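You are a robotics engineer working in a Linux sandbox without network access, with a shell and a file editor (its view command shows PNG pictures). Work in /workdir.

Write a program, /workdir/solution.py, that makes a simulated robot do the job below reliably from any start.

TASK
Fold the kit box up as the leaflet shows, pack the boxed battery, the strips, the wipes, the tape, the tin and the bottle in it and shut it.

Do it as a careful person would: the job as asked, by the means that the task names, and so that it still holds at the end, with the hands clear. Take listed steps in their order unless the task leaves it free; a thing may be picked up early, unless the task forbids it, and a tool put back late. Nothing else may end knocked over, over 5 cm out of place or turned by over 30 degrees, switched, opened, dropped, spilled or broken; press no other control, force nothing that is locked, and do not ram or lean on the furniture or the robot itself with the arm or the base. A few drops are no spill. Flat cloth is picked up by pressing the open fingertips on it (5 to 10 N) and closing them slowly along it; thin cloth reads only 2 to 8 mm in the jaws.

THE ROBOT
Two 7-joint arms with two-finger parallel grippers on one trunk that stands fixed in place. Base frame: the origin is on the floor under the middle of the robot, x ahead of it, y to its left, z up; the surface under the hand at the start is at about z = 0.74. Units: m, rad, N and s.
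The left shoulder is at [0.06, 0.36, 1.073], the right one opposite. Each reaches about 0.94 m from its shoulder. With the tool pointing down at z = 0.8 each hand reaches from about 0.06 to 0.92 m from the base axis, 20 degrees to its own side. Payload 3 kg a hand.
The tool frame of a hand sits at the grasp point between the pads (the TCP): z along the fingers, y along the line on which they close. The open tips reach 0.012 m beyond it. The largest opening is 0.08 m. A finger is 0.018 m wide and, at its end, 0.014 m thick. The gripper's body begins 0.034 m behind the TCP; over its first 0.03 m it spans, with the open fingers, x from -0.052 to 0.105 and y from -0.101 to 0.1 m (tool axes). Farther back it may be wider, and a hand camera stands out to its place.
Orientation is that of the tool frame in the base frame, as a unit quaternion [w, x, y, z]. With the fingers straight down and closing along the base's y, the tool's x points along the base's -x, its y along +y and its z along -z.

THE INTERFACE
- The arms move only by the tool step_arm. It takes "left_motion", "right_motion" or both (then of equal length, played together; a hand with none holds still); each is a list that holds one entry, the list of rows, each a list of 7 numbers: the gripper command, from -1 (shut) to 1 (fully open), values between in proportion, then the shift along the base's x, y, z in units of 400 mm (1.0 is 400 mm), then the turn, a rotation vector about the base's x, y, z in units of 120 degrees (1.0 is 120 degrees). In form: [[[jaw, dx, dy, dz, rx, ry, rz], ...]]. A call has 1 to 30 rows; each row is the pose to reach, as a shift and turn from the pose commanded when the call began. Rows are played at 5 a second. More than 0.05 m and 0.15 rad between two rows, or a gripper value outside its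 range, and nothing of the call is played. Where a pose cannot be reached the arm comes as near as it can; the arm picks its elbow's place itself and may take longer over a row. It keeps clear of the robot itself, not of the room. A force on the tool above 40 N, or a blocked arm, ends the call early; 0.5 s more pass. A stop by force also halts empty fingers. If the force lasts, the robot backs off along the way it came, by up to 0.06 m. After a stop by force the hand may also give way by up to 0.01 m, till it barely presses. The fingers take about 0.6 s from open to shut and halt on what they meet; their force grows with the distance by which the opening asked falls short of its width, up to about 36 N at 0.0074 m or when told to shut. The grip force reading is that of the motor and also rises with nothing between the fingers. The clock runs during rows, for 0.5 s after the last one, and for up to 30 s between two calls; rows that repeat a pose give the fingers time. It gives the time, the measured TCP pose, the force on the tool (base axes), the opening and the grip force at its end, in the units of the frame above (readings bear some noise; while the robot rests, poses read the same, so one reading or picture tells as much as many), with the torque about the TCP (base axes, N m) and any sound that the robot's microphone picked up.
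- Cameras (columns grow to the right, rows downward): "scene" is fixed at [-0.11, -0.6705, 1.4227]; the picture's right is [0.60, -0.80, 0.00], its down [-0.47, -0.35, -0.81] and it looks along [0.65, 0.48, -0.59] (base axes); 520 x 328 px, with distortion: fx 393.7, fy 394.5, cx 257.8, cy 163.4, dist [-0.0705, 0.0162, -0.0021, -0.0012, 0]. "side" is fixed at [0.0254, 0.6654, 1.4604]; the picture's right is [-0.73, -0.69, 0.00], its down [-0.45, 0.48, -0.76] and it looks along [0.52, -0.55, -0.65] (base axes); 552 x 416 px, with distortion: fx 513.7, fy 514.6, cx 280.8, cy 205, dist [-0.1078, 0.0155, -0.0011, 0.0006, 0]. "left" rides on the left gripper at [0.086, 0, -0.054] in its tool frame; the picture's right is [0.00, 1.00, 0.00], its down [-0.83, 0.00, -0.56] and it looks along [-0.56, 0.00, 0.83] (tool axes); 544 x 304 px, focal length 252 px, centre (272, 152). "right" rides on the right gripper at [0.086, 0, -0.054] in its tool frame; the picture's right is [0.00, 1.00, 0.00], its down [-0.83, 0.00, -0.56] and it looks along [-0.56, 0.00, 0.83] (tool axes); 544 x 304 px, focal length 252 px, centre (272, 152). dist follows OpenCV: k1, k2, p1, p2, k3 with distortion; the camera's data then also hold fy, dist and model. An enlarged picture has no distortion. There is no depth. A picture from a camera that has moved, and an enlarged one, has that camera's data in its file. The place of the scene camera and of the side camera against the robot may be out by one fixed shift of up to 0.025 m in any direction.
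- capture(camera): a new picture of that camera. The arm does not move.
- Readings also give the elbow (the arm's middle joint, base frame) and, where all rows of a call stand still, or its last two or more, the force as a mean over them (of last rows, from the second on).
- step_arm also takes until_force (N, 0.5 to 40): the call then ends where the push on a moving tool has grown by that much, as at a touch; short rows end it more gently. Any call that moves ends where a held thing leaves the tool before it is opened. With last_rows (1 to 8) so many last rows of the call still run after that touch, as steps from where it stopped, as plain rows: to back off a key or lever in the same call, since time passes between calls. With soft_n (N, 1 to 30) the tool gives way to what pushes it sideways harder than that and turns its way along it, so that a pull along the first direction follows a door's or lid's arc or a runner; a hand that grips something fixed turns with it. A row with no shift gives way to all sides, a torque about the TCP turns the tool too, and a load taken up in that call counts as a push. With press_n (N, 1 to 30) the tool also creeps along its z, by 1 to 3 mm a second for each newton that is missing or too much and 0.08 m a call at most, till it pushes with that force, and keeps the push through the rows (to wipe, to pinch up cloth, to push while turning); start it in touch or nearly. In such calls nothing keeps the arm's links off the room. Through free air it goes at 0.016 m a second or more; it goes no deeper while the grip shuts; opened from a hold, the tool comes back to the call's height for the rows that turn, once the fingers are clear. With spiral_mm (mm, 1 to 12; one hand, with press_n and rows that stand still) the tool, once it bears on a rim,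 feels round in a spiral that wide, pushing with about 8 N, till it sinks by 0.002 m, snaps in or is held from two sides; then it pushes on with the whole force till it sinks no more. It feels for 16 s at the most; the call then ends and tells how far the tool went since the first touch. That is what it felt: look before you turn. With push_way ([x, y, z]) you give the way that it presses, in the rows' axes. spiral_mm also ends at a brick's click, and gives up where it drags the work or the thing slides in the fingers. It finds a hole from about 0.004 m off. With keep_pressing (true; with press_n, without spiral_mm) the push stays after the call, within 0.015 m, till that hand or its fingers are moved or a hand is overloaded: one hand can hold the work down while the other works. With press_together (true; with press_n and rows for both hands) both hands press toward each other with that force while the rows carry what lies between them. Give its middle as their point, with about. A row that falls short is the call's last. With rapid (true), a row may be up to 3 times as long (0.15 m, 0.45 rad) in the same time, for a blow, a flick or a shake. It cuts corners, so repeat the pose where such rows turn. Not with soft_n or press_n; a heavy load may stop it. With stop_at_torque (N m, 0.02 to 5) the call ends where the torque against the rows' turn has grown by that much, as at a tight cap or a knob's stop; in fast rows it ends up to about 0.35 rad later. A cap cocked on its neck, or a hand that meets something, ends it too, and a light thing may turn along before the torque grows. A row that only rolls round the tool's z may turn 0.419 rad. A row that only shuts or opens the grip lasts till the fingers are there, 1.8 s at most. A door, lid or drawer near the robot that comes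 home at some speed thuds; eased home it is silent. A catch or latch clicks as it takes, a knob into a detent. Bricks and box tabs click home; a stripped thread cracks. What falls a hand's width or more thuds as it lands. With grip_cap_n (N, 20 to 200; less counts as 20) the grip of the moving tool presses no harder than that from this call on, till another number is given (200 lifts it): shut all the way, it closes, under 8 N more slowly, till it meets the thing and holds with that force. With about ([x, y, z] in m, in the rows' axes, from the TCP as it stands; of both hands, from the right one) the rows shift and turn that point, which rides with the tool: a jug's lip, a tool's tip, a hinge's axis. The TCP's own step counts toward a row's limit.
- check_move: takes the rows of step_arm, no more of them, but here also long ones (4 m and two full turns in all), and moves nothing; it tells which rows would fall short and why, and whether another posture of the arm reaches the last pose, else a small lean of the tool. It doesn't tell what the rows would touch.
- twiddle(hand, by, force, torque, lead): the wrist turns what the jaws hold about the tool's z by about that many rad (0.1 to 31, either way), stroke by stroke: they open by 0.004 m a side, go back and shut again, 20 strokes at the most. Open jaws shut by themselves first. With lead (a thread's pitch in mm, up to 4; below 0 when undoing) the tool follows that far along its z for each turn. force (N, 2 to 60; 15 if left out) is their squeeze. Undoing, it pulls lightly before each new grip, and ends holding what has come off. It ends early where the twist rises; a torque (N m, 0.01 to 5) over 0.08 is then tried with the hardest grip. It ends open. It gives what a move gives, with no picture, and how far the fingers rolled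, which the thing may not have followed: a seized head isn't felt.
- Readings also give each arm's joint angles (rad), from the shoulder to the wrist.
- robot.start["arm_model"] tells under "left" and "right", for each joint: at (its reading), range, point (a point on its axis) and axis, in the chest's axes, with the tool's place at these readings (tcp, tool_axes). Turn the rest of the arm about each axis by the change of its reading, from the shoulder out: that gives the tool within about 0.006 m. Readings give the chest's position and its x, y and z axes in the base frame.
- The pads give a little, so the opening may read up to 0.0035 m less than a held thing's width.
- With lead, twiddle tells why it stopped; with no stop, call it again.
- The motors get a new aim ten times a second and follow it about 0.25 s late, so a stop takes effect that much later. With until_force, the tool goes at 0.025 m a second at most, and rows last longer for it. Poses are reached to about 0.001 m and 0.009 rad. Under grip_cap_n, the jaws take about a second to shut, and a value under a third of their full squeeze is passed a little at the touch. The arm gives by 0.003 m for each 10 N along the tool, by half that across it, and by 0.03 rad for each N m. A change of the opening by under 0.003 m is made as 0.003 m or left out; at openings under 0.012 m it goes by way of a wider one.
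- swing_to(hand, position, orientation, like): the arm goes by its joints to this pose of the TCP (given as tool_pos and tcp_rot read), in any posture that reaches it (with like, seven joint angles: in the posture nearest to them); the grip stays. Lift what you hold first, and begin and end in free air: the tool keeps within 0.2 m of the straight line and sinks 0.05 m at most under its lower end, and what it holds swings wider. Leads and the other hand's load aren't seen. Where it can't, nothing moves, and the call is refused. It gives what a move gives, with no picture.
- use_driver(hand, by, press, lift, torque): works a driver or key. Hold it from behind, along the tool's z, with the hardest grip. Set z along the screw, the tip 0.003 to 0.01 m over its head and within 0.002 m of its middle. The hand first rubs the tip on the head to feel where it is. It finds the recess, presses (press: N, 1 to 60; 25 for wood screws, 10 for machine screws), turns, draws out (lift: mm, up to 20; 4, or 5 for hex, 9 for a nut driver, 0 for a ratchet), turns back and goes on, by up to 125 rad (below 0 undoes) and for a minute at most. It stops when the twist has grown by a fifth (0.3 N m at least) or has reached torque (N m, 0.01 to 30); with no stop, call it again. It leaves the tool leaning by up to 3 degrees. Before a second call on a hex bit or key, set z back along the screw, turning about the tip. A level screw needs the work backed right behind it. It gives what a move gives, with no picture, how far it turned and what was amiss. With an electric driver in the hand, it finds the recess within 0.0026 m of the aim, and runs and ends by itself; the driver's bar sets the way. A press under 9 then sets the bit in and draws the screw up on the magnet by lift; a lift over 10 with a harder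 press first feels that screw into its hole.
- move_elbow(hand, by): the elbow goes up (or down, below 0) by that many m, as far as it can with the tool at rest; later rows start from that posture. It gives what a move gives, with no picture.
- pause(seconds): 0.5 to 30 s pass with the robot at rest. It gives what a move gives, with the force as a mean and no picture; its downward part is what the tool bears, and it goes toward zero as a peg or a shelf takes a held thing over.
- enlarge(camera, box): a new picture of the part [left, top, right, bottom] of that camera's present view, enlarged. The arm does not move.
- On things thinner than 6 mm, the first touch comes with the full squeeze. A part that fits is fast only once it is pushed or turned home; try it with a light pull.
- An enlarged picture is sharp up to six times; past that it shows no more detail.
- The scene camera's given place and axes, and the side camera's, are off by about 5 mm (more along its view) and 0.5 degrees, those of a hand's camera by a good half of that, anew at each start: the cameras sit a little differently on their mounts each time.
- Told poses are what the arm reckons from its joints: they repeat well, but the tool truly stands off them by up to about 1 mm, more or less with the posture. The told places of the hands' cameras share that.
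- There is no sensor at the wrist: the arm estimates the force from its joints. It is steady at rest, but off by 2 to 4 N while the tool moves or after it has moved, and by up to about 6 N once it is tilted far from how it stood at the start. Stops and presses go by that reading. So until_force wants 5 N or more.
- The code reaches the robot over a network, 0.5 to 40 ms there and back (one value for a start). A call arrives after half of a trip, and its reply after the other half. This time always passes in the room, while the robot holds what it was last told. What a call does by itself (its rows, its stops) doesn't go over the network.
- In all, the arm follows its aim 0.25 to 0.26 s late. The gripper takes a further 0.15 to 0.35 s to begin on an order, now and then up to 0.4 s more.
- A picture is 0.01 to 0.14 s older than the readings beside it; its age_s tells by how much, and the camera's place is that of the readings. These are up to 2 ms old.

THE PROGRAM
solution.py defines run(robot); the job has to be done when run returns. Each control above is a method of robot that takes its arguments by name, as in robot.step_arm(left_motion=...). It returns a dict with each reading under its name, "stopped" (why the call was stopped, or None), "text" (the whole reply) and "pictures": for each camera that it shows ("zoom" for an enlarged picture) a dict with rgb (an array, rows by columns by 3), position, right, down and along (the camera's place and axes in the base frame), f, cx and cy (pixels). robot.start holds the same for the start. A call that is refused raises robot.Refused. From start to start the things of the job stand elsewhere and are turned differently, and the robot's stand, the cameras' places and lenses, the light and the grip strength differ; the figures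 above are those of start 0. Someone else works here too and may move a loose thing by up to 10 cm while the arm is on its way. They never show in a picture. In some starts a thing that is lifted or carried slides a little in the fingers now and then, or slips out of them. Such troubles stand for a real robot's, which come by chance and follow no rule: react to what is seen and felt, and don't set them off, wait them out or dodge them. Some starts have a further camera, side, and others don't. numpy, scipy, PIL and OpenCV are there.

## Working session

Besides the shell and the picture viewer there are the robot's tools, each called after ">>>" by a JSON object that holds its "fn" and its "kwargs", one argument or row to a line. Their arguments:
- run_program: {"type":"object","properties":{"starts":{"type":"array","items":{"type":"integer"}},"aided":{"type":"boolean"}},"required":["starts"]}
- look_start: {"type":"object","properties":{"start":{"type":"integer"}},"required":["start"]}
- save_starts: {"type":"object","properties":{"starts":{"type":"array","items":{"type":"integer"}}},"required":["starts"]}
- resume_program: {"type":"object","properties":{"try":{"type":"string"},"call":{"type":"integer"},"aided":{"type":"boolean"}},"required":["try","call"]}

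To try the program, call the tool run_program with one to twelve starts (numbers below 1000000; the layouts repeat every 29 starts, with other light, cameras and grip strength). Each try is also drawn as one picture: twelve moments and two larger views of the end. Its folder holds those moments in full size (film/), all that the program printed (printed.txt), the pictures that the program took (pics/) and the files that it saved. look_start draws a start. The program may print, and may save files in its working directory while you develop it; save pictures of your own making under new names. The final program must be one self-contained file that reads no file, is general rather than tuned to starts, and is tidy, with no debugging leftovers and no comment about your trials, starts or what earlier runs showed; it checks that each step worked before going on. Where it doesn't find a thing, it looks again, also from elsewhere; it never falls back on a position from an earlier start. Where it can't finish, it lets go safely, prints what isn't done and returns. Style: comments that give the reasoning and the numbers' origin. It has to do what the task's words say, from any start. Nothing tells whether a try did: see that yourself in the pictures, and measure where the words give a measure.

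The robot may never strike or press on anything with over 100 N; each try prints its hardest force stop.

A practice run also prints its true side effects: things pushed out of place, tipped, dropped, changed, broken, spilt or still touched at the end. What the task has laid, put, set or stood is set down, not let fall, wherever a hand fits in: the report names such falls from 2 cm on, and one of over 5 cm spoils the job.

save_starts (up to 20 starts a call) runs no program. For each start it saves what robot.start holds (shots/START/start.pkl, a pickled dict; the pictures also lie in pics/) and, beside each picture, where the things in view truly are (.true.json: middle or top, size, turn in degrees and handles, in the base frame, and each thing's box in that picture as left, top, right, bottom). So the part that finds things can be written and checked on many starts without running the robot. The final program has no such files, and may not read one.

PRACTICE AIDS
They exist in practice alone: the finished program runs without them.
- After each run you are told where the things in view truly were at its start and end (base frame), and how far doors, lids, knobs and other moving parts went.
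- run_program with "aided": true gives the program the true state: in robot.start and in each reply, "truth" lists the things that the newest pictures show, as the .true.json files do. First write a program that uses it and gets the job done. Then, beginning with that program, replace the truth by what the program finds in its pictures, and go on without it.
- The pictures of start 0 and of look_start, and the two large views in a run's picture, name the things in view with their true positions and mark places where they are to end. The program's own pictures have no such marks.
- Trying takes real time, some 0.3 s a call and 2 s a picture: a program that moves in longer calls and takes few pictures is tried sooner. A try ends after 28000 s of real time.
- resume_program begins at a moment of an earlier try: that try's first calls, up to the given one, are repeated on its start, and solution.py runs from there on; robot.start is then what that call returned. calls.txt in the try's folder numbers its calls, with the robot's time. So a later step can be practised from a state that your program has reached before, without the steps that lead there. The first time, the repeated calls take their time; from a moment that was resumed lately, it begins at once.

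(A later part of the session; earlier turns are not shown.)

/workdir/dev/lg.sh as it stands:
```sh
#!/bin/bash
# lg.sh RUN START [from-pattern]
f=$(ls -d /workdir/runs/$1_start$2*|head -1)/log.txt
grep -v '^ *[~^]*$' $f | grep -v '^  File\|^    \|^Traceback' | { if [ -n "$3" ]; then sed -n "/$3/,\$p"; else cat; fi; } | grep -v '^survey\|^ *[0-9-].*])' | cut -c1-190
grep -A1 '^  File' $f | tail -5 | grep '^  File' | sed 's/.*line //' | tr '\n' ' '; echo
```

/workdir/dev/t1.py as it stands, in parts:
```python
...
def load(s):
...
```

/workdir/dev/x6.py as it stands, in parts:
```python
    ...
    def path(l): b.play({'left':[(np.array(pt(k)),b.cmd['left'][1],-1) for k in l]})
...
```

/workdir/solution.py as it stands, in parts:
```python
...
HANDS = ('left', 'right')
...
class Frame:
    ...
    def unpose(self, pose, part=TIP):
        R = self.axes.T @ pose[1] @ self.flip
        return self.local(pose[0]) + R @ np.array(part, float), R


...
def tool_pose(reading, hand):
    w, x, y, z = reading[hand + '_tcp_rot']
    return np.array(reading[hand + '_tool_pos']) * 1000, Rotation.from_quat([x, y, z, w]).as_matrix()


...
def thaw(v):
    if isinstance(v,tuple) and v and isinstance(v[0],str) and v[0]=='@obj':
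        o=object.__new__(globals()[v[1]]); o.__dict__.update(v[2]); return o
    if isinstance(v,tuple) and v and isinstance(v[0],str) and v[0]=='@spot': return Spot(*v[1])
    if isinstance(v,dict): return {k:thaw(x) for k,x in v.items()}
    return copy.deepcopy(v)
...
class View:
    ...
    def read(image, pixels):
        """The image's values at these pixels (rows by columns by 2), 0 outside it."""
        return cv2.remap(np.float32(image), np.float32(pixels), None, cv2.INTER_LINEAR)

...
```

```bash
cd /workdir; cat dev/things.py; cat dev/dbg.py; cat dev/x.py dev/xw.py dev/mk.sh
```

```text
# ---------------------------------------------------------------- the things to pack

# Length, width and height, and the colour that gives each away.
ITEMS = {'battery': (102, 48, 17, 'black'), 'strips': (70, 40, 16, 'purple'), 'wipes': (58, 46, 18, 'green'),
         'tape': (44, 44, 20, 'orange'), 'tin': (40, 40, 18, 'white'), 'bottle': (70, 30, 18, 'blue')}
ROUND = ('tape', 'tin')
Spot = collections.namedtuple('Spot', 'middle yaw score')


def footprints(name, yaw):
    """The item's convex parts seen from above, about its middle; the bottle is a body and a cap."""
    length, width = ITEMS[name][:2]
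    if name in ROUND:
        return [np.array([heading(a) * width / 2 for a in range(0, 360, 15)])]
    parts = ((-35, 15, 15), (15, 35, 7)) if name == 'bottle' else ((-length / 2, length / 2, width / 2),)
    return [block((a, b), (-half, half), (0,)) @ turn(UP, yaw).T for a, b, half in parts]


def colours(view):
    r, g, b = cv2.split(view.rgb)
    light = view.light + 0.1
    plain = np.ptp(view.rgb, axis=2) < 0.13
    return dict(black=plain & (view.light < 0.53), dark=plain & (view.light < 0.68),
                purple=np.minimum(r, b) - g > 0.1 * light, green=g - np.maximum(r, b) > 0.14 * light,
                orange=(view.warmth > 0.66 * light) & (r - g > 0.33 * light), blue=(b - g > 0.22 * light) & (g > r),
                white=(view.light > 1.33) & (abs(view.warmth) < 0.2 * light), glare=view.light > 1.55)


def filled(mask, convex=False):
    """The mask with its cracks closed and its holes filled."""
    mask = cv2.morphologyEx(np.uint8(mask), cv2.MORPH_CLOSE, np.ones((3, 3), np.uint8))
    for outline in cv2.findContours(mask, cv2.RETR_EXTERNAL, cv2.CHAIN_APPROX_SIMPLE)[0]:
        cv2.fillPoly(mask, [cv2.convexHull(outline) if convex else outline], 1)
    return mask


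def fit_item(view, name, evidence, middle, yaws, cell, reach):
    """Slides the item's outline over the picture as seen from above on the level of the item's top."""
    length, _, height, _ = ITEMS[name]
    top = middle + UP * height / 2
    shrink = 1 - height / (view.place[2] - top[2] + height)
    slant = (view.place - top)[:2] * (1 - shrink)
    n, m = int((length * 0.56 + min(np.linalg.norm(slant), 45) + 6) / cell), int(reach / cell)
    steps = np.arange(-n - m, n + m + 1) * cell
    plan = view.plan(evidence, top[0] + steps, top[1] + steps, top[2])
    best, rim = Spot(middle, 0, -1), np.ones((2 * round(4.4 / cell) + 1,) * 2, np.uint8)
    for yaw in yaws:
        face, body = np.zeros((2, 2 * n + 1, 2 * n + 1), np.uint8)
        for part in footprints(name, yaw):
            for image, corners in ((face, part[:, :2]), (body, np.vstack([part[:, :2], part[:, :2] * shrink + slant]))):
                cv2.fillConvexPoly(image, cv2.convexHull(np.int32((corners[:, ::-1] / cell + n) * 16)), 1, shift=4)
        # The sides of the tin and the bottle are about as grey as the table, so they tell nothing.
        inside, around = face if name in ('tin', 'bottle') else body, cv2.dilate(body, rim) - body
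        score = cv2.matchTemplate(plan, np.float32(inside / inside.sum() - around / max(around.sum(), 1)), cv2.TM_CCORR) / 2
        i, j = np.unravel_index(score.argmax(), score.shape)
        if score[i, j] > best.score:
            best = Spot(middle + np.array([i - m, j - m, 0]) * cell, yaw, float(score[i, j]))
    return best


def find_item(view, name, level, near=None, radius=np.inf, key=None):
    """Every place where the picture shows the item lying on the given level, with a score of up to 1."""
    length, width, height = ITEMS[name][:3]
    key = key or ITEMS[name][3]
    if view.colours is None:
        view.colours = colours(view)
    has = view.colours
    # The cartons bear white print and an orange stripe; the tape's top may be lost in glare.
    main = (has[key] | has['glare'] & ~has['white'] if name == 'tape' else has[key]) & view.free
    more = False if name in ROUND else has['white'] if name == 'bottle' else has['orange'] | has['white']
    seeds = filled(main, convex=name == 'tape')
    evidence = np.where(filled(seeds | more & view.free), 1, -1) * view.free
    _, _, stats, centres = cv2.connectedComponentsWithStats(seeds)
    spots = []
    for area, centre in zip(stats[1:, 4], centres[1:]):
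        middle = view.ground(centre, level + height / 2)
        size = area * (view.depth(middle) / view.f) ** 3 * view.f / (view.place[2] - middle[2]) / (300 if key == 'blue' else length * width)
        if area < 12 or not 0.3 < size < 4 or near is not None and np.linalg.norm((middle - near)[:2]) > radius + length / 2:
            continue
        turns = [0] if name in ROUND else np.arange(0, 360 if name == 'bottle' else 180, 10)
        spot = fit_item(view, name, evidence, middle, turns, 2.5, 35)
        for span in (6, 2) if spot.score > 0.35 else ():
            turns = [0] if name in ROUND else spot.yaw + np.linspace(-span, span, 5)
            spot = fit_item(view, name, evidence, spot.middle, turns, 0.8, 5)
        steps, top = np.arange(-38, 39, 2.0), spot.middle + UP * height / 2
        if name != 'tin' or view.plan(has['blue'], top[0] + steps, top[1] + steps, top[2]).mean() < 0.005:
            spots.append(spot)
    # Black turns to dark grey in a reflection, but shadows are dark grey too: the better of both readings counts.
    spots = sorted(spots + (find_item(view, name, level, near, radius, 'dark') if key == 'black' else []), key=lambda s: -s.score)
    return [spot for k, spot in enumerate(spots) if all(np.linalg.norm(spot.middle - s.middle) > 25 for s in spots[:k])]


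def agree(views, name, level, possible):
    """Where the pictures agree that the item lies: look-alikes off the table's level shift from view to view."""
    spots = [(spot, view) for view in views for spot in find_item(view, name, level) if spot.score > 0.45 and possible(spot.middle)]
    groups = [[(other, view) for other, view in spots if np.linalg.norm(other.middle - spot.middle) < 14] for spot, _ in spots]
    group = max(groups, key=lambda g: sum(spot.score - 0.55 for spot, _ in g), default=[])
    if not any(spot.score > 0.7 for spot, _ in group):
        return None
    return max(group, key=lambda g: g[0].score - np.linalg.norm(g[0].middle - g[1].place) / 2000)[0]


# ---------------------------------------------------------------- the room

class Leaflet:
    """The leaflet's stand: a wedge, 193 mm deep and 265 mm high, behind the foot of its printed face."""

    def __init__(self, a, b, level):
        self.half, self.middle = np.linalg.norm(b - a) / 2, np.r_[(a + b) / 2, level]
        self.axes = turn(UP, np.degrees(np.arctan2(*(b - a)[::-1])) - 90)

    def gap(self, points):
        """How far each point is from it, at least."""
        deep, aside, high = np.moveaxis((points - self.middle) @ self.axes, -1, 0)
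        slope = (abs(deep - 96.5) - 96.5 * (1 - high / 265)) * cos(20)
        return np.where((slope > 0) & (abs(aside) > self.half), np.hypot(slope, abs(aside) - self.half),
                        np.maximum(slope, abs(aside) - self.half))


def find_leaflet(views, box):
    """Seen from above, only the foot of the big white sheet lies at the same place in all the pictures."""
    level, cell = box.origin[2], 3.0
    xs, ys, points = np.arange(box.origin[0], 1250, cell), np.arange(-650, 650, cell), []
    for view in views:
        white = view.plan(filled((view.light > 1.33) & (abs(view.warmth) < 0.2 * view.light) & view.free), xs, ys, level) > 0.5
        white = cv2.morphologyEx(np.uint8(white), cv2.MORPH_OPEN, np.ones((3, 3), np.uint8))
        _, labels, stats, _ = cv2.connectedComponentsWithStats(white)
        sheet = (labels > 0) & (stats[labels, 4] * cell ** 2 > 8000)
        first, free = sheet.argmax(0), view.plan(view.free, xs, ys, level) > 0.99
        points += [(xs[i] - cell / 2, ys[j]) for j, i in enumerate(first) if i > 3 and free[i - 3, j]]
    points, best = np.array(points).reshape(-1, 2), []
    for angle in np.arange(-35, 35, 1.0) if len(points) else ():
        across = points @ heading(angle)[:2]
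        counts, bins = np.histogram(across, np.arange(0, 1500, 3))
        peak = bins[np.convolve(counts, [1, 1, 1], 'same').argmax()] + 1.5
        best = max(best, points[abs(across - peak) < 5], key=len)
    if len(best) < 60:
        return None
    best = best[np.argsort(best[:, 1])]
    best = max(np.split(best, np.flatnonzero(np.diff(best[:, 1]) > 40) + 1), key=len)
    line = np.polyfit(best[:, 1], best[:, 0], 1)
    return Leaflet(*[np.array([np.polyval(line, y), y]) for y in best[[0, -1], 1]], level)


def find_table_edge(views, box):
    """The table's near edge, as (x at y = 0, slope): a long step in brightness, at the same place in all the pictures."""
    xs, ys = np.arange(190, box.origin[0] - 40, 2.0), np.arange(-560, 440, 5.0)
    steps, best = [], (0, None)
    for view in views:
        plain = cv2.erode(np.uint8(view.free & ~view.card), np.ones((5, 5), np.uint8))
        light = np.where(view.plan(plain, xs, ys, box.origin[2]) > 0.99, view.plan(view.light, xs, ys, box.origin[2]), np.nan)
        steps.append(np.nan_to_num(np.clip(abs(light[4:] - light[:-4]) - 0.02, 0, 0.08)))
    for slope in np.arange(-0.1, 0.101, 0.01):
        shear = np.float32([[1, 0, 0], [-slope * 2.5, 1, -slope * ys[0] / 2]])
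        score = sum(np.sqrt(cv2.warpAffine(step, shear, step.shape[::-1]).sum(1)) for step in steps)
        best = max(best, (score.max(), (xs[2 + score.argmax()], slope)), key=lambda b: b[0])
    return best[1]
import pickle, copy, time, traceback
from PIL import Image
def log(*a):
    with open('log.txt','a') as f: print(*a,file=f)
SH={'lid flap':'flap','right lid wing':'Rwing','left lid wing':'Lwing','lid':'lid','left front ear':'LFe','right front ear':'RFe','left back ear':'LBe','right back ear':'RBe','back wall':'back','left side':'Ls','right side':'Rs','front wall':'front','wall top':'top','inner wall':'inner'}
def things(r):
    t=r.get('truth') or []
    return t['things'] if isinstance(t,dict) else t
def tr(r):
    o={}
    for x in things(r):
        n=x['name']
        if n=='kit box': o['box']=(x['centre'],x['yaw'],x['tilt'])
        elif 'now' in x and n.startswith('kit box'): o[SH[n[8:]]]=x['now']
    return o
def freeze(v):
    if isinstance(v,(Frame,Leaflet)): return ('@obj',type(v).__name__,copy.deepcopy(v.__dict__))
    if isinstance(v,Spot): return ('@spot',tuple(v))
    if isinstance(v,dict): return {k:freeze(x) for k,x in v.items()}
    return v if isinstance(v,np.ndarray) and v.size>100 else copy.deepcopy(v)
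def thaw(v):
    if isinstance(v,tuple) and v and isinstance(v[0],str) and v[0]=='@obj':
        o=object.__new__(globals()[v[1]]); o.__dict__.update(v[2]); return o
    if isinstance(v,tuple) and v and isinstance(v[0],str) and v[0]=='@spot': return Spot(*v[1])
    if isinstance(v,dict): return {k:thaw(x) for k,x in v.items()}
    return copy.deepcopy(v)
class Spy:
    """counts calls, keeps the newest reply and the program state before each call"""
    def __init__(s,robot,n0=0,states=None):
        s._r=robot; s.n=n0; s.start=robot.start; s.Refused=robot.Refused; s.reply=robot.start; s.states=states or {}; s.job=None; s.known={}; s.pics=[]
    def mark(s):
        if s.job is not None:
            a=s.job.arms
            s.states[s.n]=dict(arms=copy.deepcopy(dict(aim=a.aim,jaw=a.jaw,unsure=a.unsure,clicks=a.clicks,last={k:v for k,v in a.last.items() if k not in('pictures','arm_model','truth')})),job=freeze({k:v for k,v in s.job.__dict__.items() if k not in('arms','robot')}))
    def __getattr__(s,name):
        f=getattr(s._r,name)
        def call(**kw):
            s.mark(); r=f(**kw); s.n+=1; s.reply=r
            s.known.update({x['name']:dict(x,n=s.n) for x in things(r)})
            if r.get('stopped') and 'as much as was asked' not in r['stopped']: log(f'   #{s.n} STOP',r['stopped'][:160])
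            for l in r.get('text','').split('\n'):
                if any(w in l.lower() for w in('sound','heard','short','click','thud','out of reach')): log(f'   #{s.n} {l[:220]}')
            return r
        return call
    def dump(s):
        s.mark(); pickle.dump(s.states,open('states.pkl','wb')); pickle.dump(s.pics,open('views.pkl','wb'))
def keep(job,picture,hand):
    spy=job.robot
    spy.pics.append(dict(n=spy.n,picture=dict(picture,rgb=np.array(picture['rgb'],np.uint8)),hand=hand,reading={k:v for k,v in job.arms.last.items() if k not in('pictures','arm_model','truth')},truth=things(spy.reply),mount=job.mounts[hand].copy(),folds=dict(job.folds),box=freeze(getattr(job,'box',None))))
LAST={}
def show(job,tag,*hands):
    a=job.arms; spy=a.robot; t=tr(spy.reply); s=f"#{spy.n} {tag}: t={a.last['clock']:.0f} "
    for h in hands:
        p,R=job.box.unpose(a.pose(h)); F=job.box.axes.T@a.force(h)
        s+=f"{h[0]}({p[0]:.1f},{p[1]:.1f},{p[2]:.1f}) F({F[0]:.0f},{F[1]:.0f},{F[2]:.0f}) op{a.opening(h):.1f} "
    bx=t.pop('box',None)
    if bx:
        d=job.box.local(np.array(bx[0])*1000); e=wrap(bx[1]-job.box.yaw)
        if np.hypot(*d[:2])>1.5 or abs(e)>1 or bx[2]: s+=f"off({d[0]:.0f},{d[1]:.0f},{e:.0f}d,tilt{bx[2]}) "
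    s+=' '.join(f'{k}={v:.0f}' for k,v in t.items() if abs(v-LAST.get(k,0))>1.5); LAST.update({k:v for k,v in t.items() if abs(v-LAST.get(k,0))>1.5})
    log(s)
def true_frame(r):
    """box pose from the truth, yaw refined with the pivots of parts hinged on the floor"""
    T={x['name']:x for x in things(r)}; b=T['kit box']; c=np.array(b['centre'][:2])*1000; yaw=b['yaw']
    P={'left side':(-106.5,0),'right side':(106.5,0),'front wall':(0,-89),'back wall':(0,89)}
    num=0; den=1/0.29**2
    for n,q in P.items():
        x=T.get('kit box '+n)
        if x:
            d=np.array(x['pivot'][:2])*1000-c; e=(np.degrees(np.arctan2(d[1],d[0])-np.arctan2(q[1],q[0]))-yaw+180)%360-180
            w=(np.hypot(*q)*np.pi/180/0.41)**2; num+=w*e; den+=w
    yaw+=num/den
    return Frame(c[0],c[1],yaw,mirror=abs((yaw+180)%360-180)<90)
def true_folds(ts,mirror):
    o={}
    for x in ts:
        if 'now' in x and x['name'].startswith('kit box'):
            n=x['name'][8:].replace('lid ','').replace('wall top','top').replace(' wall','')
            o[n.replace('right','far' if mirror else 'near').replace('left','near' if mirror else 'far')]=x['now']
    return o
def seen(job,tag,fit,views):
    spy=job.robot; s=f"#{spy.n} {tag} share {fit.share:.2f} +-{fit.unsure:.1f} moved {np.round(job.box.local(fit.place.origin)[:2],1).tolist()},{wrap(fit.place.yaw-job.box.yaw):.1f}"
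    ts=[x for x in spy.known.values() if x['n']>spy.n-len(views)]; tf=true_folds(ts,job.box.mirror)
    if any(x['name']=='kit box' for x in ts):
        T=true_frame({'truth':ts}); s+=f" err {np.round(T.local(fit.place.origin)[:2],1).tolist()},{wrap(fit.place.yaw-T.yaw):.1f}"
    if tag=='inspect': s+=' '+' '.join(f"{k}={v:.0f}"+(f"/{tf[k]:.0f}" if k in tf else '') for k,v in fit.folds.items() if abs(v-job.folds.get(k,0))>1.5 or abs(v-tf.get(k,v))>3)
    log(s)
def item_seen(job,name,spots,view):
    x=job.robot.known.get('boxed battery' if name=='battery' else name)
    log('  seen',name,[(round(s.score,2),np.round(s.middle-np.array(x['centre'])*1000,1).tolist() if x else s.middle.round().tolist(),round(wrap(s.yaw-x['yaw'],180)) if x and name not in ROUND else 0) for s in spots],(job.box.local(np.array(x['centre'])*1000).round().tolist(),x['tilt']) if x else '')
def sheet(ims,name,cols=3):
    ims=list(ims)
    if not ims: return
    while len(ims)%cols and len(ims)>cols: ims.append(ims[0]*0)
    Image.fromarray(np.vstack([np.hstack(ims[i:i+cols]) for i in range(0,len(ims),cols)])).save(name)
def harness(robot,body,resume=None):
    n0,states=0,None
    if resume:
        states={k:v for k,v in pickle.load(open(f'/workdir/runs/{resume[0]}/states.pkl','rb')).items() if k<=resume[1]}; n0=resume[1]
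    spy=Spy(robot,n0,states)
    if resume: spy.start={**states[n0]['arms']['last'],**robot.start}
    job=Job(spy)
    if resume:
        st=copy.deepcopy(states[n0]); a=job.arms; a.aim,a.jaw,a.unsure,a.clicks=[st['arms'][k] for k in('aim','jaw','unsure','clicks')]; job.__dict__.update(thaw(st['job']))
    spy.job=job
    try: body(job)
    except Exception: log(traceback.format_exc())
    finally: spy.dump()
def body(j):
    j.work()
def run(robot): harness(robot,body)
def body(j):
    j.work()
def run(robot): harness(robot,body)
#!/bin/bash
cd /workdir; cat dev/core.py dev/dbg.py dev/vision.py dev/things.py dev/plan.py dev/job.py dev/x.py > solution.py; python3 -c "exec(open('solution.py').read())"; python3 -m pyflakes solution.py 2>/dev/null | grep -i undefined; date +%T
```

```bash
cd /workdir; for s in 116 109; do echo "######## $s"; dev/lg.sh 068 $s | grep -n 'UPSET\|====\|plan\|STOP\|reach\|short' | cut -c1-200 | tail -60; done
```

```text
######## 116
13:plan [451. -32.] 202 [] 240.4
18:   #58 STOP stopped in row 4 (left hand): the force on the tool passed its limit at 40 N (the readings are from after the stop); the commanded pose is now the measured one
19:!!!! UPSET Upset('stopped in row 4 (left hand): the force on the tool passed its limit at 40 N (the readings are from aft ['fold_side', 'fold_panel', 'press', 'move', 'play']
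20:==== near side #58 t=72
22:plan [455. -31.] 202 [] 240.6
26:   #80 STOP stopped in row 4 (left hand): the force on the tool passed its limit at 40 N (the readings are from after the stop); the commanded pose is now the measured one
27:!!!! UPSET Upset('stopped in row 4 (left hand): the force on the tool passed its limit at 40 N (the readings are from aft ['fold_side', 'fold_panel', 'meet_edge', 'press', 'move', 'play']
28:==== near side #80 t=100
30:plan [458. -30.] 201 [] 240.5
35:   #103 STOP stopped in row 3 (left hand): the force on the tool passed its limit at 40 N (the readings are from after the stop); the commanded pose is now the measured one
36:!!!! UPSET Upset('stopped in row 3 (left hand): the force on the tool passed its limit at 40 N (the readings are from aft ['fold_side', 'fold_panel', 'press', 'move', 'play']
37:==== near side #103 t=128
39:plan [462. -30.] 201 [] 240.6
48:==== far side #135 t=182
49:plan [452. 108.] 177 ['wipes'] 7.8
57:plan [452. 108.] 177 [] 2.8
62:plan [451. 108.] 177 [] -1.2
71:==== near front ear #192 t=283
72:plan [450. 108.] 177 [] -7.2
77:==== far front ear #208 t=320
78:plan [450. 110.] 177 [] -7.4
82:==== near back ear #218 t=346
83:plan [449. 111.] 177 [] -7.3
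88:==== far back ear #234 t=379
89:plan [450. 108.] 177 [] -7.2
93:==== front #244 t=405
94:plan [450. 108.] 177 [] -7.2
101:!!!! UPSET Upset('the front wall did not come up') ['fold_front']
102:==== front #266 t=438
104:plan [450. 108.] 178 [] -7.2
123:   #315 STOP stopped in row 29 (left hand): the held thing left the tool; the commanded pose is now the measured one
131:==== flap #326 t=532
132:plan [451. 109.] 178 [] -7.4
138:   #347 STOP stopped in row 21 (left hand): the arm was blocked (hand on something outside); the commanded pose is now the measured one
139:!!!! UPSET Upset('stopped in row 21 (left hand): the arm was blocked (hand on something outside); the commanded pose is n ['fold_flap', 'fold_panel', 'press', 'move', 'play']
140:==== flap #347 t=568
142:plan [451. 121.] 178 [] -8.3
148:==== near wing #369 t=608
149:plan [451. 121.] 178 [] -8.3
158:==== far wing #396 t=659
159:plan [452. 120.] 178 [] -9.2
168:==== back #423 t=710
169:plan [453. 119.] 178 [] -9.2
175:   #443 right hand out of reach, approached as far as the arm can: row 5 (row 5: joint 7 at its end (1 is at the shoulder); short by 0.019 m and 0.14 rad)
176:!!!! UPSET Upset('out of reach') ['fold_back', 'hover', 'go', 'play']
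177:==== back #443 t=754
178:   #447 right hand out of reach, approached as far as the arm can: row 2 (row 2: joint 7 at its end (1 is at the shoulder); short by 0.023 m and 0.14 rad)
179:!!!! UPSET Upset('out of reach') ['inspect', 'stand_back', 'go', 'play']
180:==== back #447 t=760
181:   #451 right hand out of reach, approached as far as the arm can: row 2 (row 2: joint 2, 7 at its end (1 is at the shoulder); short by 0.018 m and 0.122 rad)
182:!!!! UPSET Upset('out of reach') ['inspect', 'stand_back', 'go', 'play']
183:==== back #451 t=766
184:   #455 right hand out of reach, approached as far as the arm can: row 2 (row 2: joint 2, 7 at its end (1 is at the shoulder); short by 0.016 m and 0.122 rad)
185:!!!! UPSET Upset('out of reach') ['inspect', 'stand_back', 'go', 'play']
186:==== back #455 t=771
187:   #459 right hand out of reach, approached as far as the arm can: row 2 (row 2: joint 2, 7 at its end (1 is at the shoulder); short by 0.015 m and 0.122 rad)
188:!!!! UPSET Upset('out of reach') ['inspect', 'stand_back', 'go', 'play']
189:==== back #459 t=777
190:   #463 right hand out of reach, approached as far as the arm can: row 2 (row 2: joint 2, 7 at its end (1 is at the shoulder); short by 0.014 m and 0.122 rad)
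191:!!!! UPSET Upset('out of reach') ['inspect', 'stand_back', 'go', 'play']
######## 109
1:==== survey #0 t=0
3:==== near side #18 t=25
4:plan [550. 129.] 142 [] 227.9
13:==== far side #45 t=74
14:plan [524. 132.] 174 ['bottle'] 6.8
22:plan [524. 132.] 174 [] 1.8
27:plan [524. 131.] 174 [] -2.1
36:==== near front ear #102 t=172
37:plan [523. 132.] 174 [] -8.1
42:==== far front ear #118 t=209
43:plan [521. 133.] 174 [] -7.9
47:==== near back ear #128 t=236
48:plan [523. 132.] 174 [] -8.1
53:==== far back ear #144 t=268
54:plan [521. 133.] 174 [] -7.9
58:==== front #154 t=295
59:plan [522. 133.] 174 [] -8.0
66:!!!! UPSET Upset('the front wall did not come up') ['fold_front']
67:==== front #176 t=329
69:plan [523. 133.] 174 [] -8.1
88:   #225 STOP stopped in row 29 (left hand): the held thing left the tool; the commanded pose is now the measured one
101:==== flap #242 t=437
102:plan [523. 133.] 175 [] -8.2
111:==== near wing #269 t=489
112:plan [524. 134.] 174 [] -8.2
118:   #287 STOP stopped in row 3 (left hand): the force on the tool passed its limit at 40 N (the readings are from after the stop); the commanded pose is now the measured one
119:!!!! UPSET Upset('stopped in row 3 (left hand): the force on the tool passed its limit at 40 N (the readings are from aft ['fold_wing', 'fold_panel', 'move', 'play']
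120:==== near wing #287 t=517
122:plan [525. 133.] 175 [] -8.4
128:==== far wing #309 t=560
129:plan [525. 133.] 175 [] -8.5
138:==== back #336 t=612
139:plan [525. 131.] 175 [] -8.5
145:   #356 right hand out of reach, approached as far as the arm can: row 4 (row 4: joint 7 at its end (1 is at the shoulder); short by 0.006 m and 0.035 rad)
146:!!!! UPSET Upset('out of reach') ['fold_back', 'hover', 'go', 'play']
147:==== back #356 t=656
148:   #360 right hand out of reach, approached as far as the arm can: row 2 (row 2: joint 7 at its end (1 is at the shoulder); short by 0.024 m and 0.14 rad)
149:!!!! UPSET Upset('out of reach') ['inspect', 'stand_back', 'go', 'play']
150:==== back #360 t=662
151:   #364 right hand out of reach, approached as far as the arm can: row 2 (row 2: joint 2, 7 at its end (1 is at the shoulder); short by 0.018 m and 0.122 rad)
152:!!!! UPSET Upset('out of reach') ['inspect', 'stand_back', 'go', 'play']
153:==== back #364 t=668
154:   #368 right hand out of reach, approached as far as the arm can: row 2 (row 2: joint 2, 7 at its end (1 is at the shoulder); short by 0.016 m and 0.122 rad)
155:!!!! UPSET Upset('out of reach') ['inspect', 'stand_back', 'go', 'play']
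156:==== back #368 t=674
157:   #372 right hand out of reach, approached as far as the arm can: row 2 (row 2: joint 2, 7 at its end (1 is at the shoulder); short by 0.015 m and 0.122 rad)
158:!!!! UPSET Upset('out of reach') ['inspect', 'stand_back', 'go', 'play']
159:==== back #372 t=679
160:   #376 right hand out of reach, approached as far as the arm can: row 2 (row 2: joint 2, 7 at its end (1 is at the shoulder); short by 0.014 m and 0.122 rad)
161:!!!! UPSET Upset('out of reach') ['inspect', 'stand_back', 'go', 'play']
```

```bash
cd /workdir; dev/lg.sh 068 116 '==== back' | head -12; cat dev/j1.py; python3 dev/j1.py 068 116 424 426 428 430 431 432 433 434 435 436 437 438 439 440 441 442 443 444 445 446 447; dev/lg.sh 068 116 | sed -n 1,48p
```

```text
==== back #423 t=710
plan [453. 119.] 178 [] -9.2
#426 check share 0.86 +-0.5 moved [0.4, 0.6],0.1 err [0.4, 1.0],-0.0
#433 tucked ear: t=730 r(76.4,55.5,27.4) F(0,-1,-1) op0.0 l(-0.2,-85.8,29.5) F(-2,-0,-1) op9.6 RBe=159
#436 left ear: t=738 r(51.0,101.8,68.4) F(1,-1,2) op0.0 l(-0.4,-85.9,29.5) F(-2,-0,-0) op9.6 RBe=94
#439 tucked ear: t=744 r(-78.7,55.4,26.7) F(2,-1,0) op0.0 l(-0.4,-85.9,29.5) F(-2,-1,-1) op9.6 LBe=158
#442 left ear: t=752 r(-52.9,101.9,68.6) F(2,-2,0) op0.0 l(-0.4,-85.9,29.5) F(-1,0,-1) op9.6 LBe=94
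   #443 right hand out of reach, approached as far as the arm can: row 5 (row 5: joint 7 at its end (1 is at the shoulder); short by 0.019 m and 0.14 rad)
!!!! UPSET Upset('out of reach') ['fold_back', 'hover', 'go', 'play']
==== back #443 t=754
   #447 right hand out of reach, approached as far as the arm can: row 2 (row 2: joint 7 at its end (1 is at the shoulder); short by 0.023 m and 0.14 rad)
!!!! UPSET Upset('out of reach') ['inspect', 'stand_back', 'go', 'play']
import pickle,sys,numpy as np
np.set_printoptions(precision=2,suppress=True,linewidth=200)
def st(run,start): 
    import glob; return pickle.load(open(glob.glob(f'/workdir/runs/{run}_start{start}*')[0]+'/states.pkl','rb'))
if __name__=='__main__':
    S=st(sys.argv[1],sys.argv[2])
    for n in map(int,sys.argv[3:]):
        l=S[n]['arms']['last']
        for h in('left','right'): print(n,h[0],np.round(np.array(l[h+'_tool_pos'])*1000),np.round(np.degrees(l[h+'_joint angles'])),np.round(np.array(l[h+'_elbow'])*1000))
424 l [456. 205. 842.] [-19.   9.  37. 151. -14.  22.  30.] [ 185.  349. 1375.]
424 r [398. -40. 842.] [  9.  14.  32. 144. -17.  25.  58.] [ 196. -295. 1363.]
426 l [456. 205. 842.] [-19.   9.  37. 151. -14.  22.  30.] [ 185.  349. 1375.]
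426 r [398. -40. 842.] [  9.  14.  32. 144. -17.  25.  58.] [ 196. -295. 1363.]
428 l [456. 204. 782.] [ -8.  21.  23. 148. -32.  15.  43.] [ 246.  354. 1342.]
428 r [398. -40. 842.] [  9.  14.  32. 144. -17.  25.  58.] [ 196. -295. 1363.]
430 l [456. 204. 782.] [ -8.  21.  23. 148. -32.  15.  43.] [ 245.  354. 1342.]
430 r [397.   2. 843.] [ -17.   29.   57.  140.  -66.   25. -126.] [ 266. -352. 1326.]
431 l [456. 204. 782.] [ -8.  21.  23. 148. -32.  15.  43.] [ 246.  354. 1342.]
431 r [398.  11. 842.] [ -28.   43.   65.  138.  -66.   28. -180.] [ 307. -406. 1282.]
432 l [456. 204. 782.] [ -8.  21.  23. 148. -32.  15.  43.] [ 245.  354. 1342.]
432 r [398.  10. 780.] [ -19.   48.   53.  134.  -77.   24. -173.] [ 336. -385. 1246.]
433 l [456. 204. 782.] [ -8.  21.  23. 148. -32.  15.  43.] [ 245.  354. 1342.]
433 r [374.  61. 778.] [ -12.   51.   50.  130.  -88.   17. -160.] [ 347. -356. 1228.]
434 l [456. 204. 782.] [ -8.  21.  23. 148. -32.  15.  43.] [ 245.  354. 1342.]
434 r [374.  61. 778.] [ -12.   52.   50.  130.  -88.   17. -161.] [ 347. -356. 1228.]
435 l [456. 204. 782.] [ -8.  21.  23. 148. -32.  15.  43.] [ 246.  354. 1342.]
435 r [398.  15. 820.] [ -23.   44.   60.  136.  -69.   26. -178.] [ 318. -393. 1271.]
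436 l [456. 204. 782.] [ -8.  21.  23. 148. -32.  15.  43.] [ 246.  354. 1342.]
436 r [398.  15. 820.] [ -23.   44.   60.  136.  -69.   26. -178.] [ 318. -393. 1271.]
437 l [456. 204. 782.] [ -8.  21.  23. 148. -32.  15.  43.] [ 246.  354. 1342.]
437 r [501.   8. 842.] [ -27.   50.   62.  124.  -59.   36. -195.] [ 332. -415. 1245.]
438 l [456. 204. 782.] [ -8.  21.  23. 148. -32.  15.  43.] [ 246.  354. 1342.]
438 r [501.   8. 780.] [ -21.   56.   54.  120.  -67.   31. -191.] [ 354. -400. 1210.]
439 l [456. 204. 782.] [ -8.  21.  23. 148. -32.  15.  43.] [ 245.  354. 1342.]
439 r [529.  55. 778.] [ -17.   63.   54.  112.  -66.   28. -194.] [ 370. -387. 1172.]
440 l [456. 204. 782.] [ -8.  21.  23. 148. -32.  15.  43.] [ 245.  354. 1342.]
440 r [529.  56. 778.] [ -17.   63.   54.  112.  -66.   27. -194.] [ 370. -387. 1172.]
441 l [456. 204. 782.] [ -8.  21.  23. 148. -32.  15.  43.] [ 246.  354. 1342.]
441 r [502.  11. 820.] [ -24.   52.   59.  122.  -61.   34. -193.] [ 341. -407. 1233.]
442 l [456. 204. 782.] [ -8.  21.  23. 148. -32.  15.  43.] [ 246.  354. 1342.]
442 r [502.  11. 820.] [ -24.   52.   59.  122.  -61.   34. -193.] [ 341. -407. 1233.]
443 l [456. 204. 782.] [ -8.  21.  23. 148. -32.  15.  43.] [ 246.  354. 1342.]
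443 r [487. -39. 842.] [ -45.   84.   82.  128.  -88.   69. -209.] [ 339. -528. 1093.]
444 l [456. 204. 782.] [ -8.  21.  23. 148. -32.  15.  43.] [ 246.  354. 1342.]
444 r [487. -39. 842.] [ -45.   84.   82.  127.  -88.   69. -209.] [ 340. -527. 1094.]
445 l [456. 204. 782.] [ -8.  21.  23. 148. -32.  15.  43.] [ 246.  354. 1342.]
445 r [487. -39. 872.] [ -46.   87.   87.  128.  -87.   74. -209.] [ 337. -532. 1087.]
446 l [455. 204. 812.] [-14.  15.  30. 150. -24.  18.  37.] [ 217.  355. 1360.]
446 r [487. -39. 872.] [ -46.   87.   87.  128.  -87.   74. -209.] [ 337. -532. 1087.]
447 l [437. 209. 879.] [-21.  -2.  43. 154.   4.  30.  16.] [ 127.  325. 1391.]
447 r [488. -39. 872.] [ -46.   86.   87.  128.  -87.   74. -209.] [ 338. -531. 1088.]
==== survey #0 t=0
edge [280.  -0.] leaflet [684. -98. 740.] clutter 208 {'battery': [569.0, 375.0], 'strips': [536.0, -456.0], 'wipes': [530.0, 229.0], 'tape': [356.0, -428.0], 'tin': [646.0, 206.0], 'bottle'
==== near side #17 t=22
plan [446. -33.] 202 [] 270.3
#20 check share 0.84 +-0.4 moved [0.3, -0.6],0.0 err [0.4, 0.1],-0.1
#25 check share 0.99 +-0.5 moved [0.0, 0.5],-0.1 err [0.5, 0.6],-0.1
#30 down 3.4: t=38 r(171.3,-34.2,1.2) F(-0,-2,2) op0.0 
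#34 preload: t=43 r(162.8,-33.6,1.2) F(19,-0,6) op0.0 l(-42.1,-46.7,6.7) F(4,-8,28) op0.0 off(-2,0,0d,tilt0) 
   #35 STOP stopped in row 3 (left hand): the force on the tool passed its limit at 40 N (the readings are from after the stop); the commanded pose is now the measured one
!!!! UPSET Upset('stopped in row 3 (left hand): the force on the tool passed its limit at 40 N (the readings are from aft ['fold_side', 'fold_panel', 'press', 'move', 'play']
==== near side #35 t=44
#40 inspect share 1.00 +-0.4 moved [-5.5, 1.1],-0.3 err [-1.0, 1.1],-0.1 near front ear=3/0
plan [451. -32.] 202 [] 240.4
#43 check share 0.77 +-0.5 moved [0.5, -1.0],0.0 err [-0.5, 0.1],-0.1
#48 check share 0.98 +-0.6 moved [0.1, 0.6],-0.1 err [-0.4, 0.7],-0.3
#53 down 3.4: t=66 r(169.8,-34.3,1.1) F(-0,-0,0) op0.0 
#57 preload: t=71 r(163.5,-33.1,0.7) F(19,-3,6) op0.0 l(-41.4,-46.9,7.0) F(3,-5,26) op0.0 
   #58 STOP stopped in row 4 (left hand): the force on the tool passed its limit at 40 N (the readings are from after the stop); the commanded pose is now the measured one
!!!! UPSET Upset('stopped in row 4 (left hand): the force on the tool passed its limit at 40 N (the readings are from aft ['fold_side', 'fold_panel', 'press', 'move', 'play']
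==== near side #58 t=72
#63 inspect share 1.00 +-0.4 moved [-4.4, 1.0],-0.1 err [-0.6, 1.2],-0.4 
plan [455. -31.] 202 [] 240.6
#66 check share 0.91 +-0.5 moved [0.0, -0.9],-0.1 err [-0.6, 0.3],-0.3
#71 check share 1.00 +-0.6 moved [0.3, 0.6],-0.1 err [-0.3, 0.9],-0.4
#76 down 3.3: t=95 r(171.1,-34.2,1.6) F(-0,-1,2) op0.0 
   #80 STOP stopped in row 4 (left hand): the force on the tool passed its limit at 40 N (the readings are from after the stop); the commanded pose is now the measured one
!!!! UPSET Upset('stopped in row 4 (left hand): the force on the tool passed its limit at 40 N (the readings are from aft ['fold_side', 'fold_panel', 'meet_edge', 'press', 'move', 'play']
==== near side #80 t=100
#85 inspect share 1.00 +-0.4 moved [-3.5, 0.9],-0.1 err [-1.0, 0.7],0.2 near front ear=3/0
plan [458. -30.] 201 [] 240.5
#88 check share 0.92 +-0.5 moved [0.4, -1.2],-0.1 err [-0.7, -0.4],0.0
#93 check share 0.99 +-0.6 moved [0.2, 0.4],-0.1 err [-0.4, 0.0],-0.1
#98 down 3.4: t=122 r(170.8,-35.1,1.2) F(2,-2,2) op0.0 
#102 preload: t=127 r(163.7,-34.4,1.1) F(18,-3,6) op0.0 l(-41.9,-47.3,6.9) F(3,-7,25) op0.0 off(-1,1,-0d,tilt0) 
   #103 STOP stopped in row 3 (left hand): the force on the tool passed its limit at 40 N (the readings are from after the stop); the commanded pose is now the measured one
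!!!! UPSET Upset('stopped in row 3 (left hand): the force on the tool passed its limit at 40 N (the readings are from aft ['fold_side', 'fold_panel', 'press', 'move', 'play']
==== near side #103 t=128
#108 inspect share 1.00 +-0.4 moved [-4.1, 1.7],-0.0 err [-0.5, 1.2],-0.2 near side=1/0
plan [462. -30.] 201 [] 240.6
#111 check share 0.80 +-0.5 moved [1.0, -0.8],0.1 err [0.5, 0.4],-0.0
#116 check share 0.99 +-0.6 moved [0.1, 0.4],0.0 err [0.7, 0.8],0.0
#121 down 3.4: t=150 r(171.4,-34.5,0.7) F(1,-2,-0) op0.0 
#125 preload: t=155 r(163.7,-34.4,0.8) F(19,-2,5) op0.0 l(-40.9,-46.2,7.0) F(3,-6,26) op0.0 off(-2,-0,-0d,tilt0) 
#126 lifted: t=161 r(154.0,-33.7,27.1) F(20,1,7) op0.0 off(-4,1,-0d,tilt0) Rs=32
#129 58: t=169 r(141.4,69.9,33.7) F(6,1,0) op0.0 off(-4,1,-0d,tilt0) Rs=54
#130 folded: t=172 r(80.8,69.2,22.1) F(15,-1,18) op0.0 off(-4,1,-0d,tilt0) RBe=-20 Rs=145
#135 inspect share 0.98 +-0.4 moved [-4.4, 1.0],-0.0 err [-1.0, 0.7],0.1 near side=87/88 near back ear=-21/-22 near front ear=-21/-22
==== far side #135 t=182
```

```bash
cd /workdir; cat > dev/f1.py <<'E'
import sys,pickle,glob,numpy as np
sys.path.insert(0,'/workdir/dev')
exec(open('/workdir/solution.py').read())
np.set_printoptions(precision=1,suppress=True,linewidth=200)
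S=pickle.load(open(glob.glob(f'/workdir/runs/{sys.argv[1]}_start{sys.argv[2]}*')[0]+'/states.pkl','rb'))
ns=range(int(sys.argv[3]),int(sys.argv[4])+1)
box=thaw(S[ns[0]]['job']['box']); prev=None
for n in ns:
    l=S[n]['arms']['last']
    if l['clock']==prev: continue
    prev=l['clock']; s=f"{n} t={l['clock']:.0f} "
    for h in HANDS:
        p,R=box.unpose(tool_pose(l,h)); a=box.unpose(S[n]['arms']['aim'][h])[0]
        s+=f"{h[0]} {p} aim-p{a-p} F{box.axes.T@l[h+'_wrist_force']} | "
    print(s)
E
python3 dev/f1.py 068 116 20 35;python3 dev/f1.py 068 116 111 127
```

```text
20 t=25 l [-40.3 -46.4  90.2] aim-p[ 0.  -0.  -0.2] F[-1.3 -0.8  0.7] | r [166.2  71.3  90.4] aim-p[-0.5 -0.8 -0.4] F[ 0.1 -0.5  1.3] | 
21 t=26 l [-40.4 -46.5  90.1] aim-p[ 0.4 -0.5 -0.1] F[-1.4 -1.   0.6] | r [166.1  71.4  90.4] aim-p[-0.4 -0.9 -0.4] F[-0.1 -0.2  1.1] | 
22 t=28 l [-39.9 -46.9  13.7] aim-p[-0.1 -0.1  0.1] F[-1.  -0.9  0.6] | r [166.1  71.4  90.4] aim-p[-0.3 -0.9 -0.4] F[-0.3  0.1  0.7] | 
23 t=30 l [-39.9 -46.8   8. ] aim-p[-0.1 -0.2 -0. ] F[ 0.7 -2.1  5.8] | r [166.1  71.4  90.4] aim-p[-0.3 -0.9 -0.4] F[-0.4  0.1  0.8] | 
24 t=31 l [-39.7 -46.7   6.7] aim-p[-0.3 -0.3 -7. ] F[ 6.2 -8.4 28. ] | r [166.4  71.3  90.6] aim-p[-0.7 -0.8 -0.6] F[-0.5  0.2  0.6] | 
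26 t=33 l [-39.8 -46.7   6.7] aim-p[-0.2 -0.3 -7. ] F[ 5.7 -7.7 27.5] | r [157.3 -33.8  30. ] aim-p[-0.8  0.1 -0. ] F[ 1.   0.1 -0.8] | 
27 t=34 l [-39.8 -46.7   6.7] aim-p[-0.2 -0.3 -7. ] F[ 5.7 -7.7 27.8] | r [157.  -34.    7.1] aim-p[-0.5  0.3 -0.1] F[1.2 0.8 1.2] | 
28 t=35 l [-39.9 -46.6   6.7] aim-p[-0.1 -0.4 -7. ] F[ 5.7 -7.9 27.7] | r [157.5 -33.9   3.4] aim-p[-1.   0.2 -0. ] F[ 0.4 -1.4  0. ] | 
29 t=36 l [-39.9 -46.6   6.7] aim-p[-0.1 -0.4 -7. ] F[ 5.5 -7.6 27.1] | r [171.5 -33.7   6.4] aim-p[-1.  0. -0.] F[-0.5 -1.1 -0.2] | 
30 t=38 l [-39.9 -46.5   6.7] aim-p[-0.1 -0.5 -7. ] F[ 6.  -7.7 27.8] | r [171.3 -33.9   1.2] aim-p[-0.8  0.2 -0. ] F[-0.1 -1.6  2. ] | 
31 t=39 l [-40.  -46.5   6.7] aim-p[-0.  -0.5 -7. ] F[ 5.5 -7.9 27.6] | r [165.9 -33.4   1.2] aim-p[-0.9 -0.3 -0. ] F[ 0.1 -0.9  1.7] | 
32 t=40 l [-40.1 -46.5   6.7] aim-p[ 0.1 -0.5 -7. ] F[ 5.2 -7.5 26.9] | r [164.9 -33.9   1.3] aim-p[-2.3  0.2 -0.1] F[9.  0.3 5.8] | 
33 t=41 l [-40.5 -46.4   6.7] aim-p[ 0.5 -0.6 -7. ] F[ 4.4 -7.  26.4] | r [164.4 -33.8   1.3] aim-p[-3.8  0.1 -0.1] F[14.6  0.8  7.7] | 
34 t=43 l [-42.1 -46.1   6.7] aim-p[ 2.1 -0.9 -7. ] F[ 3.8 -7.7 28.2] | r [162.8 -33.3   1.2] aim-p[-4.8 -0.4 -0. ] F[18.8 -0.   6. ] | 
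35 t=44 l [-44.1 -45.1   8.3] aim-p[0. 0. 0.] F[ 0.4 -0.1  3.4] | r [161.4 -33.4   0.8] aim-p[0. 0. 0.] F[ 0.7 -0.9  1.5] | 
111 t=137 l [-41.2 -46.4  89.3] aim-p[0.1 0.3 0.7] F[-0.8 -0.4  0.7] | r [165.1  69.9  90. ] aim-p[ 0.   0.7 -0. ] F[-1.1  1.5  0.1] | 
112 t=138 l [-39.8 -46.4  89.6] aim-p[-0.2 -0.6  0.4] F[-1.4  0.   0.8] | r [164.9  70.1  90.1] aim-p[ 0.2  0.5 -0.1] F[-1.1  1.6  0.1] | 
113 t=140 l [-39.6 -46.5  13.8] aim-p[-0.4 -0.5 -0. ] F[-0.4 -1.7  0.2] | r [165.   70.   90.1] aim-p[ 0.1  0.5 -0.1] F[-1.2  0.2  0.7] | 
114 t=142 l [-39.7 -46.2   8.9] aim-p[-0.3 -0.8 -0. ] F[ 0.1 -1.7  2.3] | r [165.   70.   90.1] aim-p[ 0.1  0.5 -0.1] F[-1.3  0.2  0.7] | 
115 t=143 l [-39.7 -46.2   6.9] aim-p[-0.3 -0.8 -6.8] F[ 6.3 -7.7 27.4] | r [165.4  69.9  90.3] aim-p[-0.3  0.7 -0.3] F[-1.2  0.2  0.6] | 
117 t=145 l [-39.7 -46.2   6.9] aim-p[-0.3 -0.8 -6.8] F[ 5.8 -7.5 27.5] | r [157.1 -34.4  30.2] aim-p[-0.4  0.8 -0.2] F[-0.3 -3.9 -1.3] | 
118 t=146 l [-39.7 -46.2   6.9] aim-p[-0.3 -0.8 -6.8] F[ 6.2 -7.  27.5] | r [157.4 -34.4   7.4] aim-p[-0.8  0.8 -0.4] F[ 0.3  0.6 -0.1] | 
119 t=147 l [-39.7 -46.2   6.9] aim-p[-0.3 -0.8 -6.8] F[ 5.8 -7.3 27.4] | r [157.5 -34.5   3.4] aim-p[-0.9  0.9  0. ] F[ 1.3 -1.5  0.3] | 
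120 t=148 l [-39.8 -46.1   6.9] aim-p[-0.2 -0.9 -6.8] F[ 5.6 -7.  26.9] | r [170.7 -34.2   6.4] aim-p[-0.   0.6  0. ] F[ 0.2  0.2 -1. ] | 
121 t=150 l [-39.8 -46.1   6.9] aim-p[-0.2 -0.9 -6.8] F[ 5.5 -7.2 27.2] | r [171.6 -34.1   0.7] aim-p[-0.9  0.5  0.5] F[ 0.7 -2.3 -0.2] | 
122 t=151 l [-39.8 -46.1   6.9] aim-p[-0.2 -0.9 -6.8] F[ 5.6 -7.  27.5] | r [165.3 -34.4   1.5] aim-p[-0.1  0.8 -0.3] F[-0.2 -1.4 -0.3] | 
123 t=152 l [-40.  -46.1   6.9] aim-p[-0.  -0.9 -6.8] F[ 5.2 -6.8 26.9] | r [164.2 -34.2   0.6] aim-p[-2.   0.5  0.6] F[ 8.  -2.6  1.9] | 
124 t=154 l [-40.1 -46.1   6.9] aim-p[ 0.1 -0.9 -6.8] F[ 4.8 -6.5 26.5] | r [164.2 -34.1   0.6] aim-p[-3.4  0.5  0.6] F[13.4 -2.4  3.6] | 
125 t=155 l [-40.7 -45.8   7. ] aim-p[ 0.7 -1.2 -6.9] F[ 3.4 -5.8 26. ] | r [163.8 -34.    0.8] aim-p[-4.9  0.4  0.4] F[19.1 -2.2  5.2] | 
126 t=161 l [-43.3 -45.2   6.8] aim-p[ 3.3 -1.8 -6.7] F[-1.2 -4.  25.9] | r [154.1 -33.3  27.1] aim-p[-5.  -0.3  0.6] F[19.6  1.4  6.9] | 
127 t=163 l [-43.2 -45.2   6.8] aim-p[ 3.2 -1.8 -6.7] F[-0.9 -4.5 26.7] | r [166.4  70.5  35. ] aim-p[0. 0. 0.] F[-0.  -2.6  2.6] | 
```

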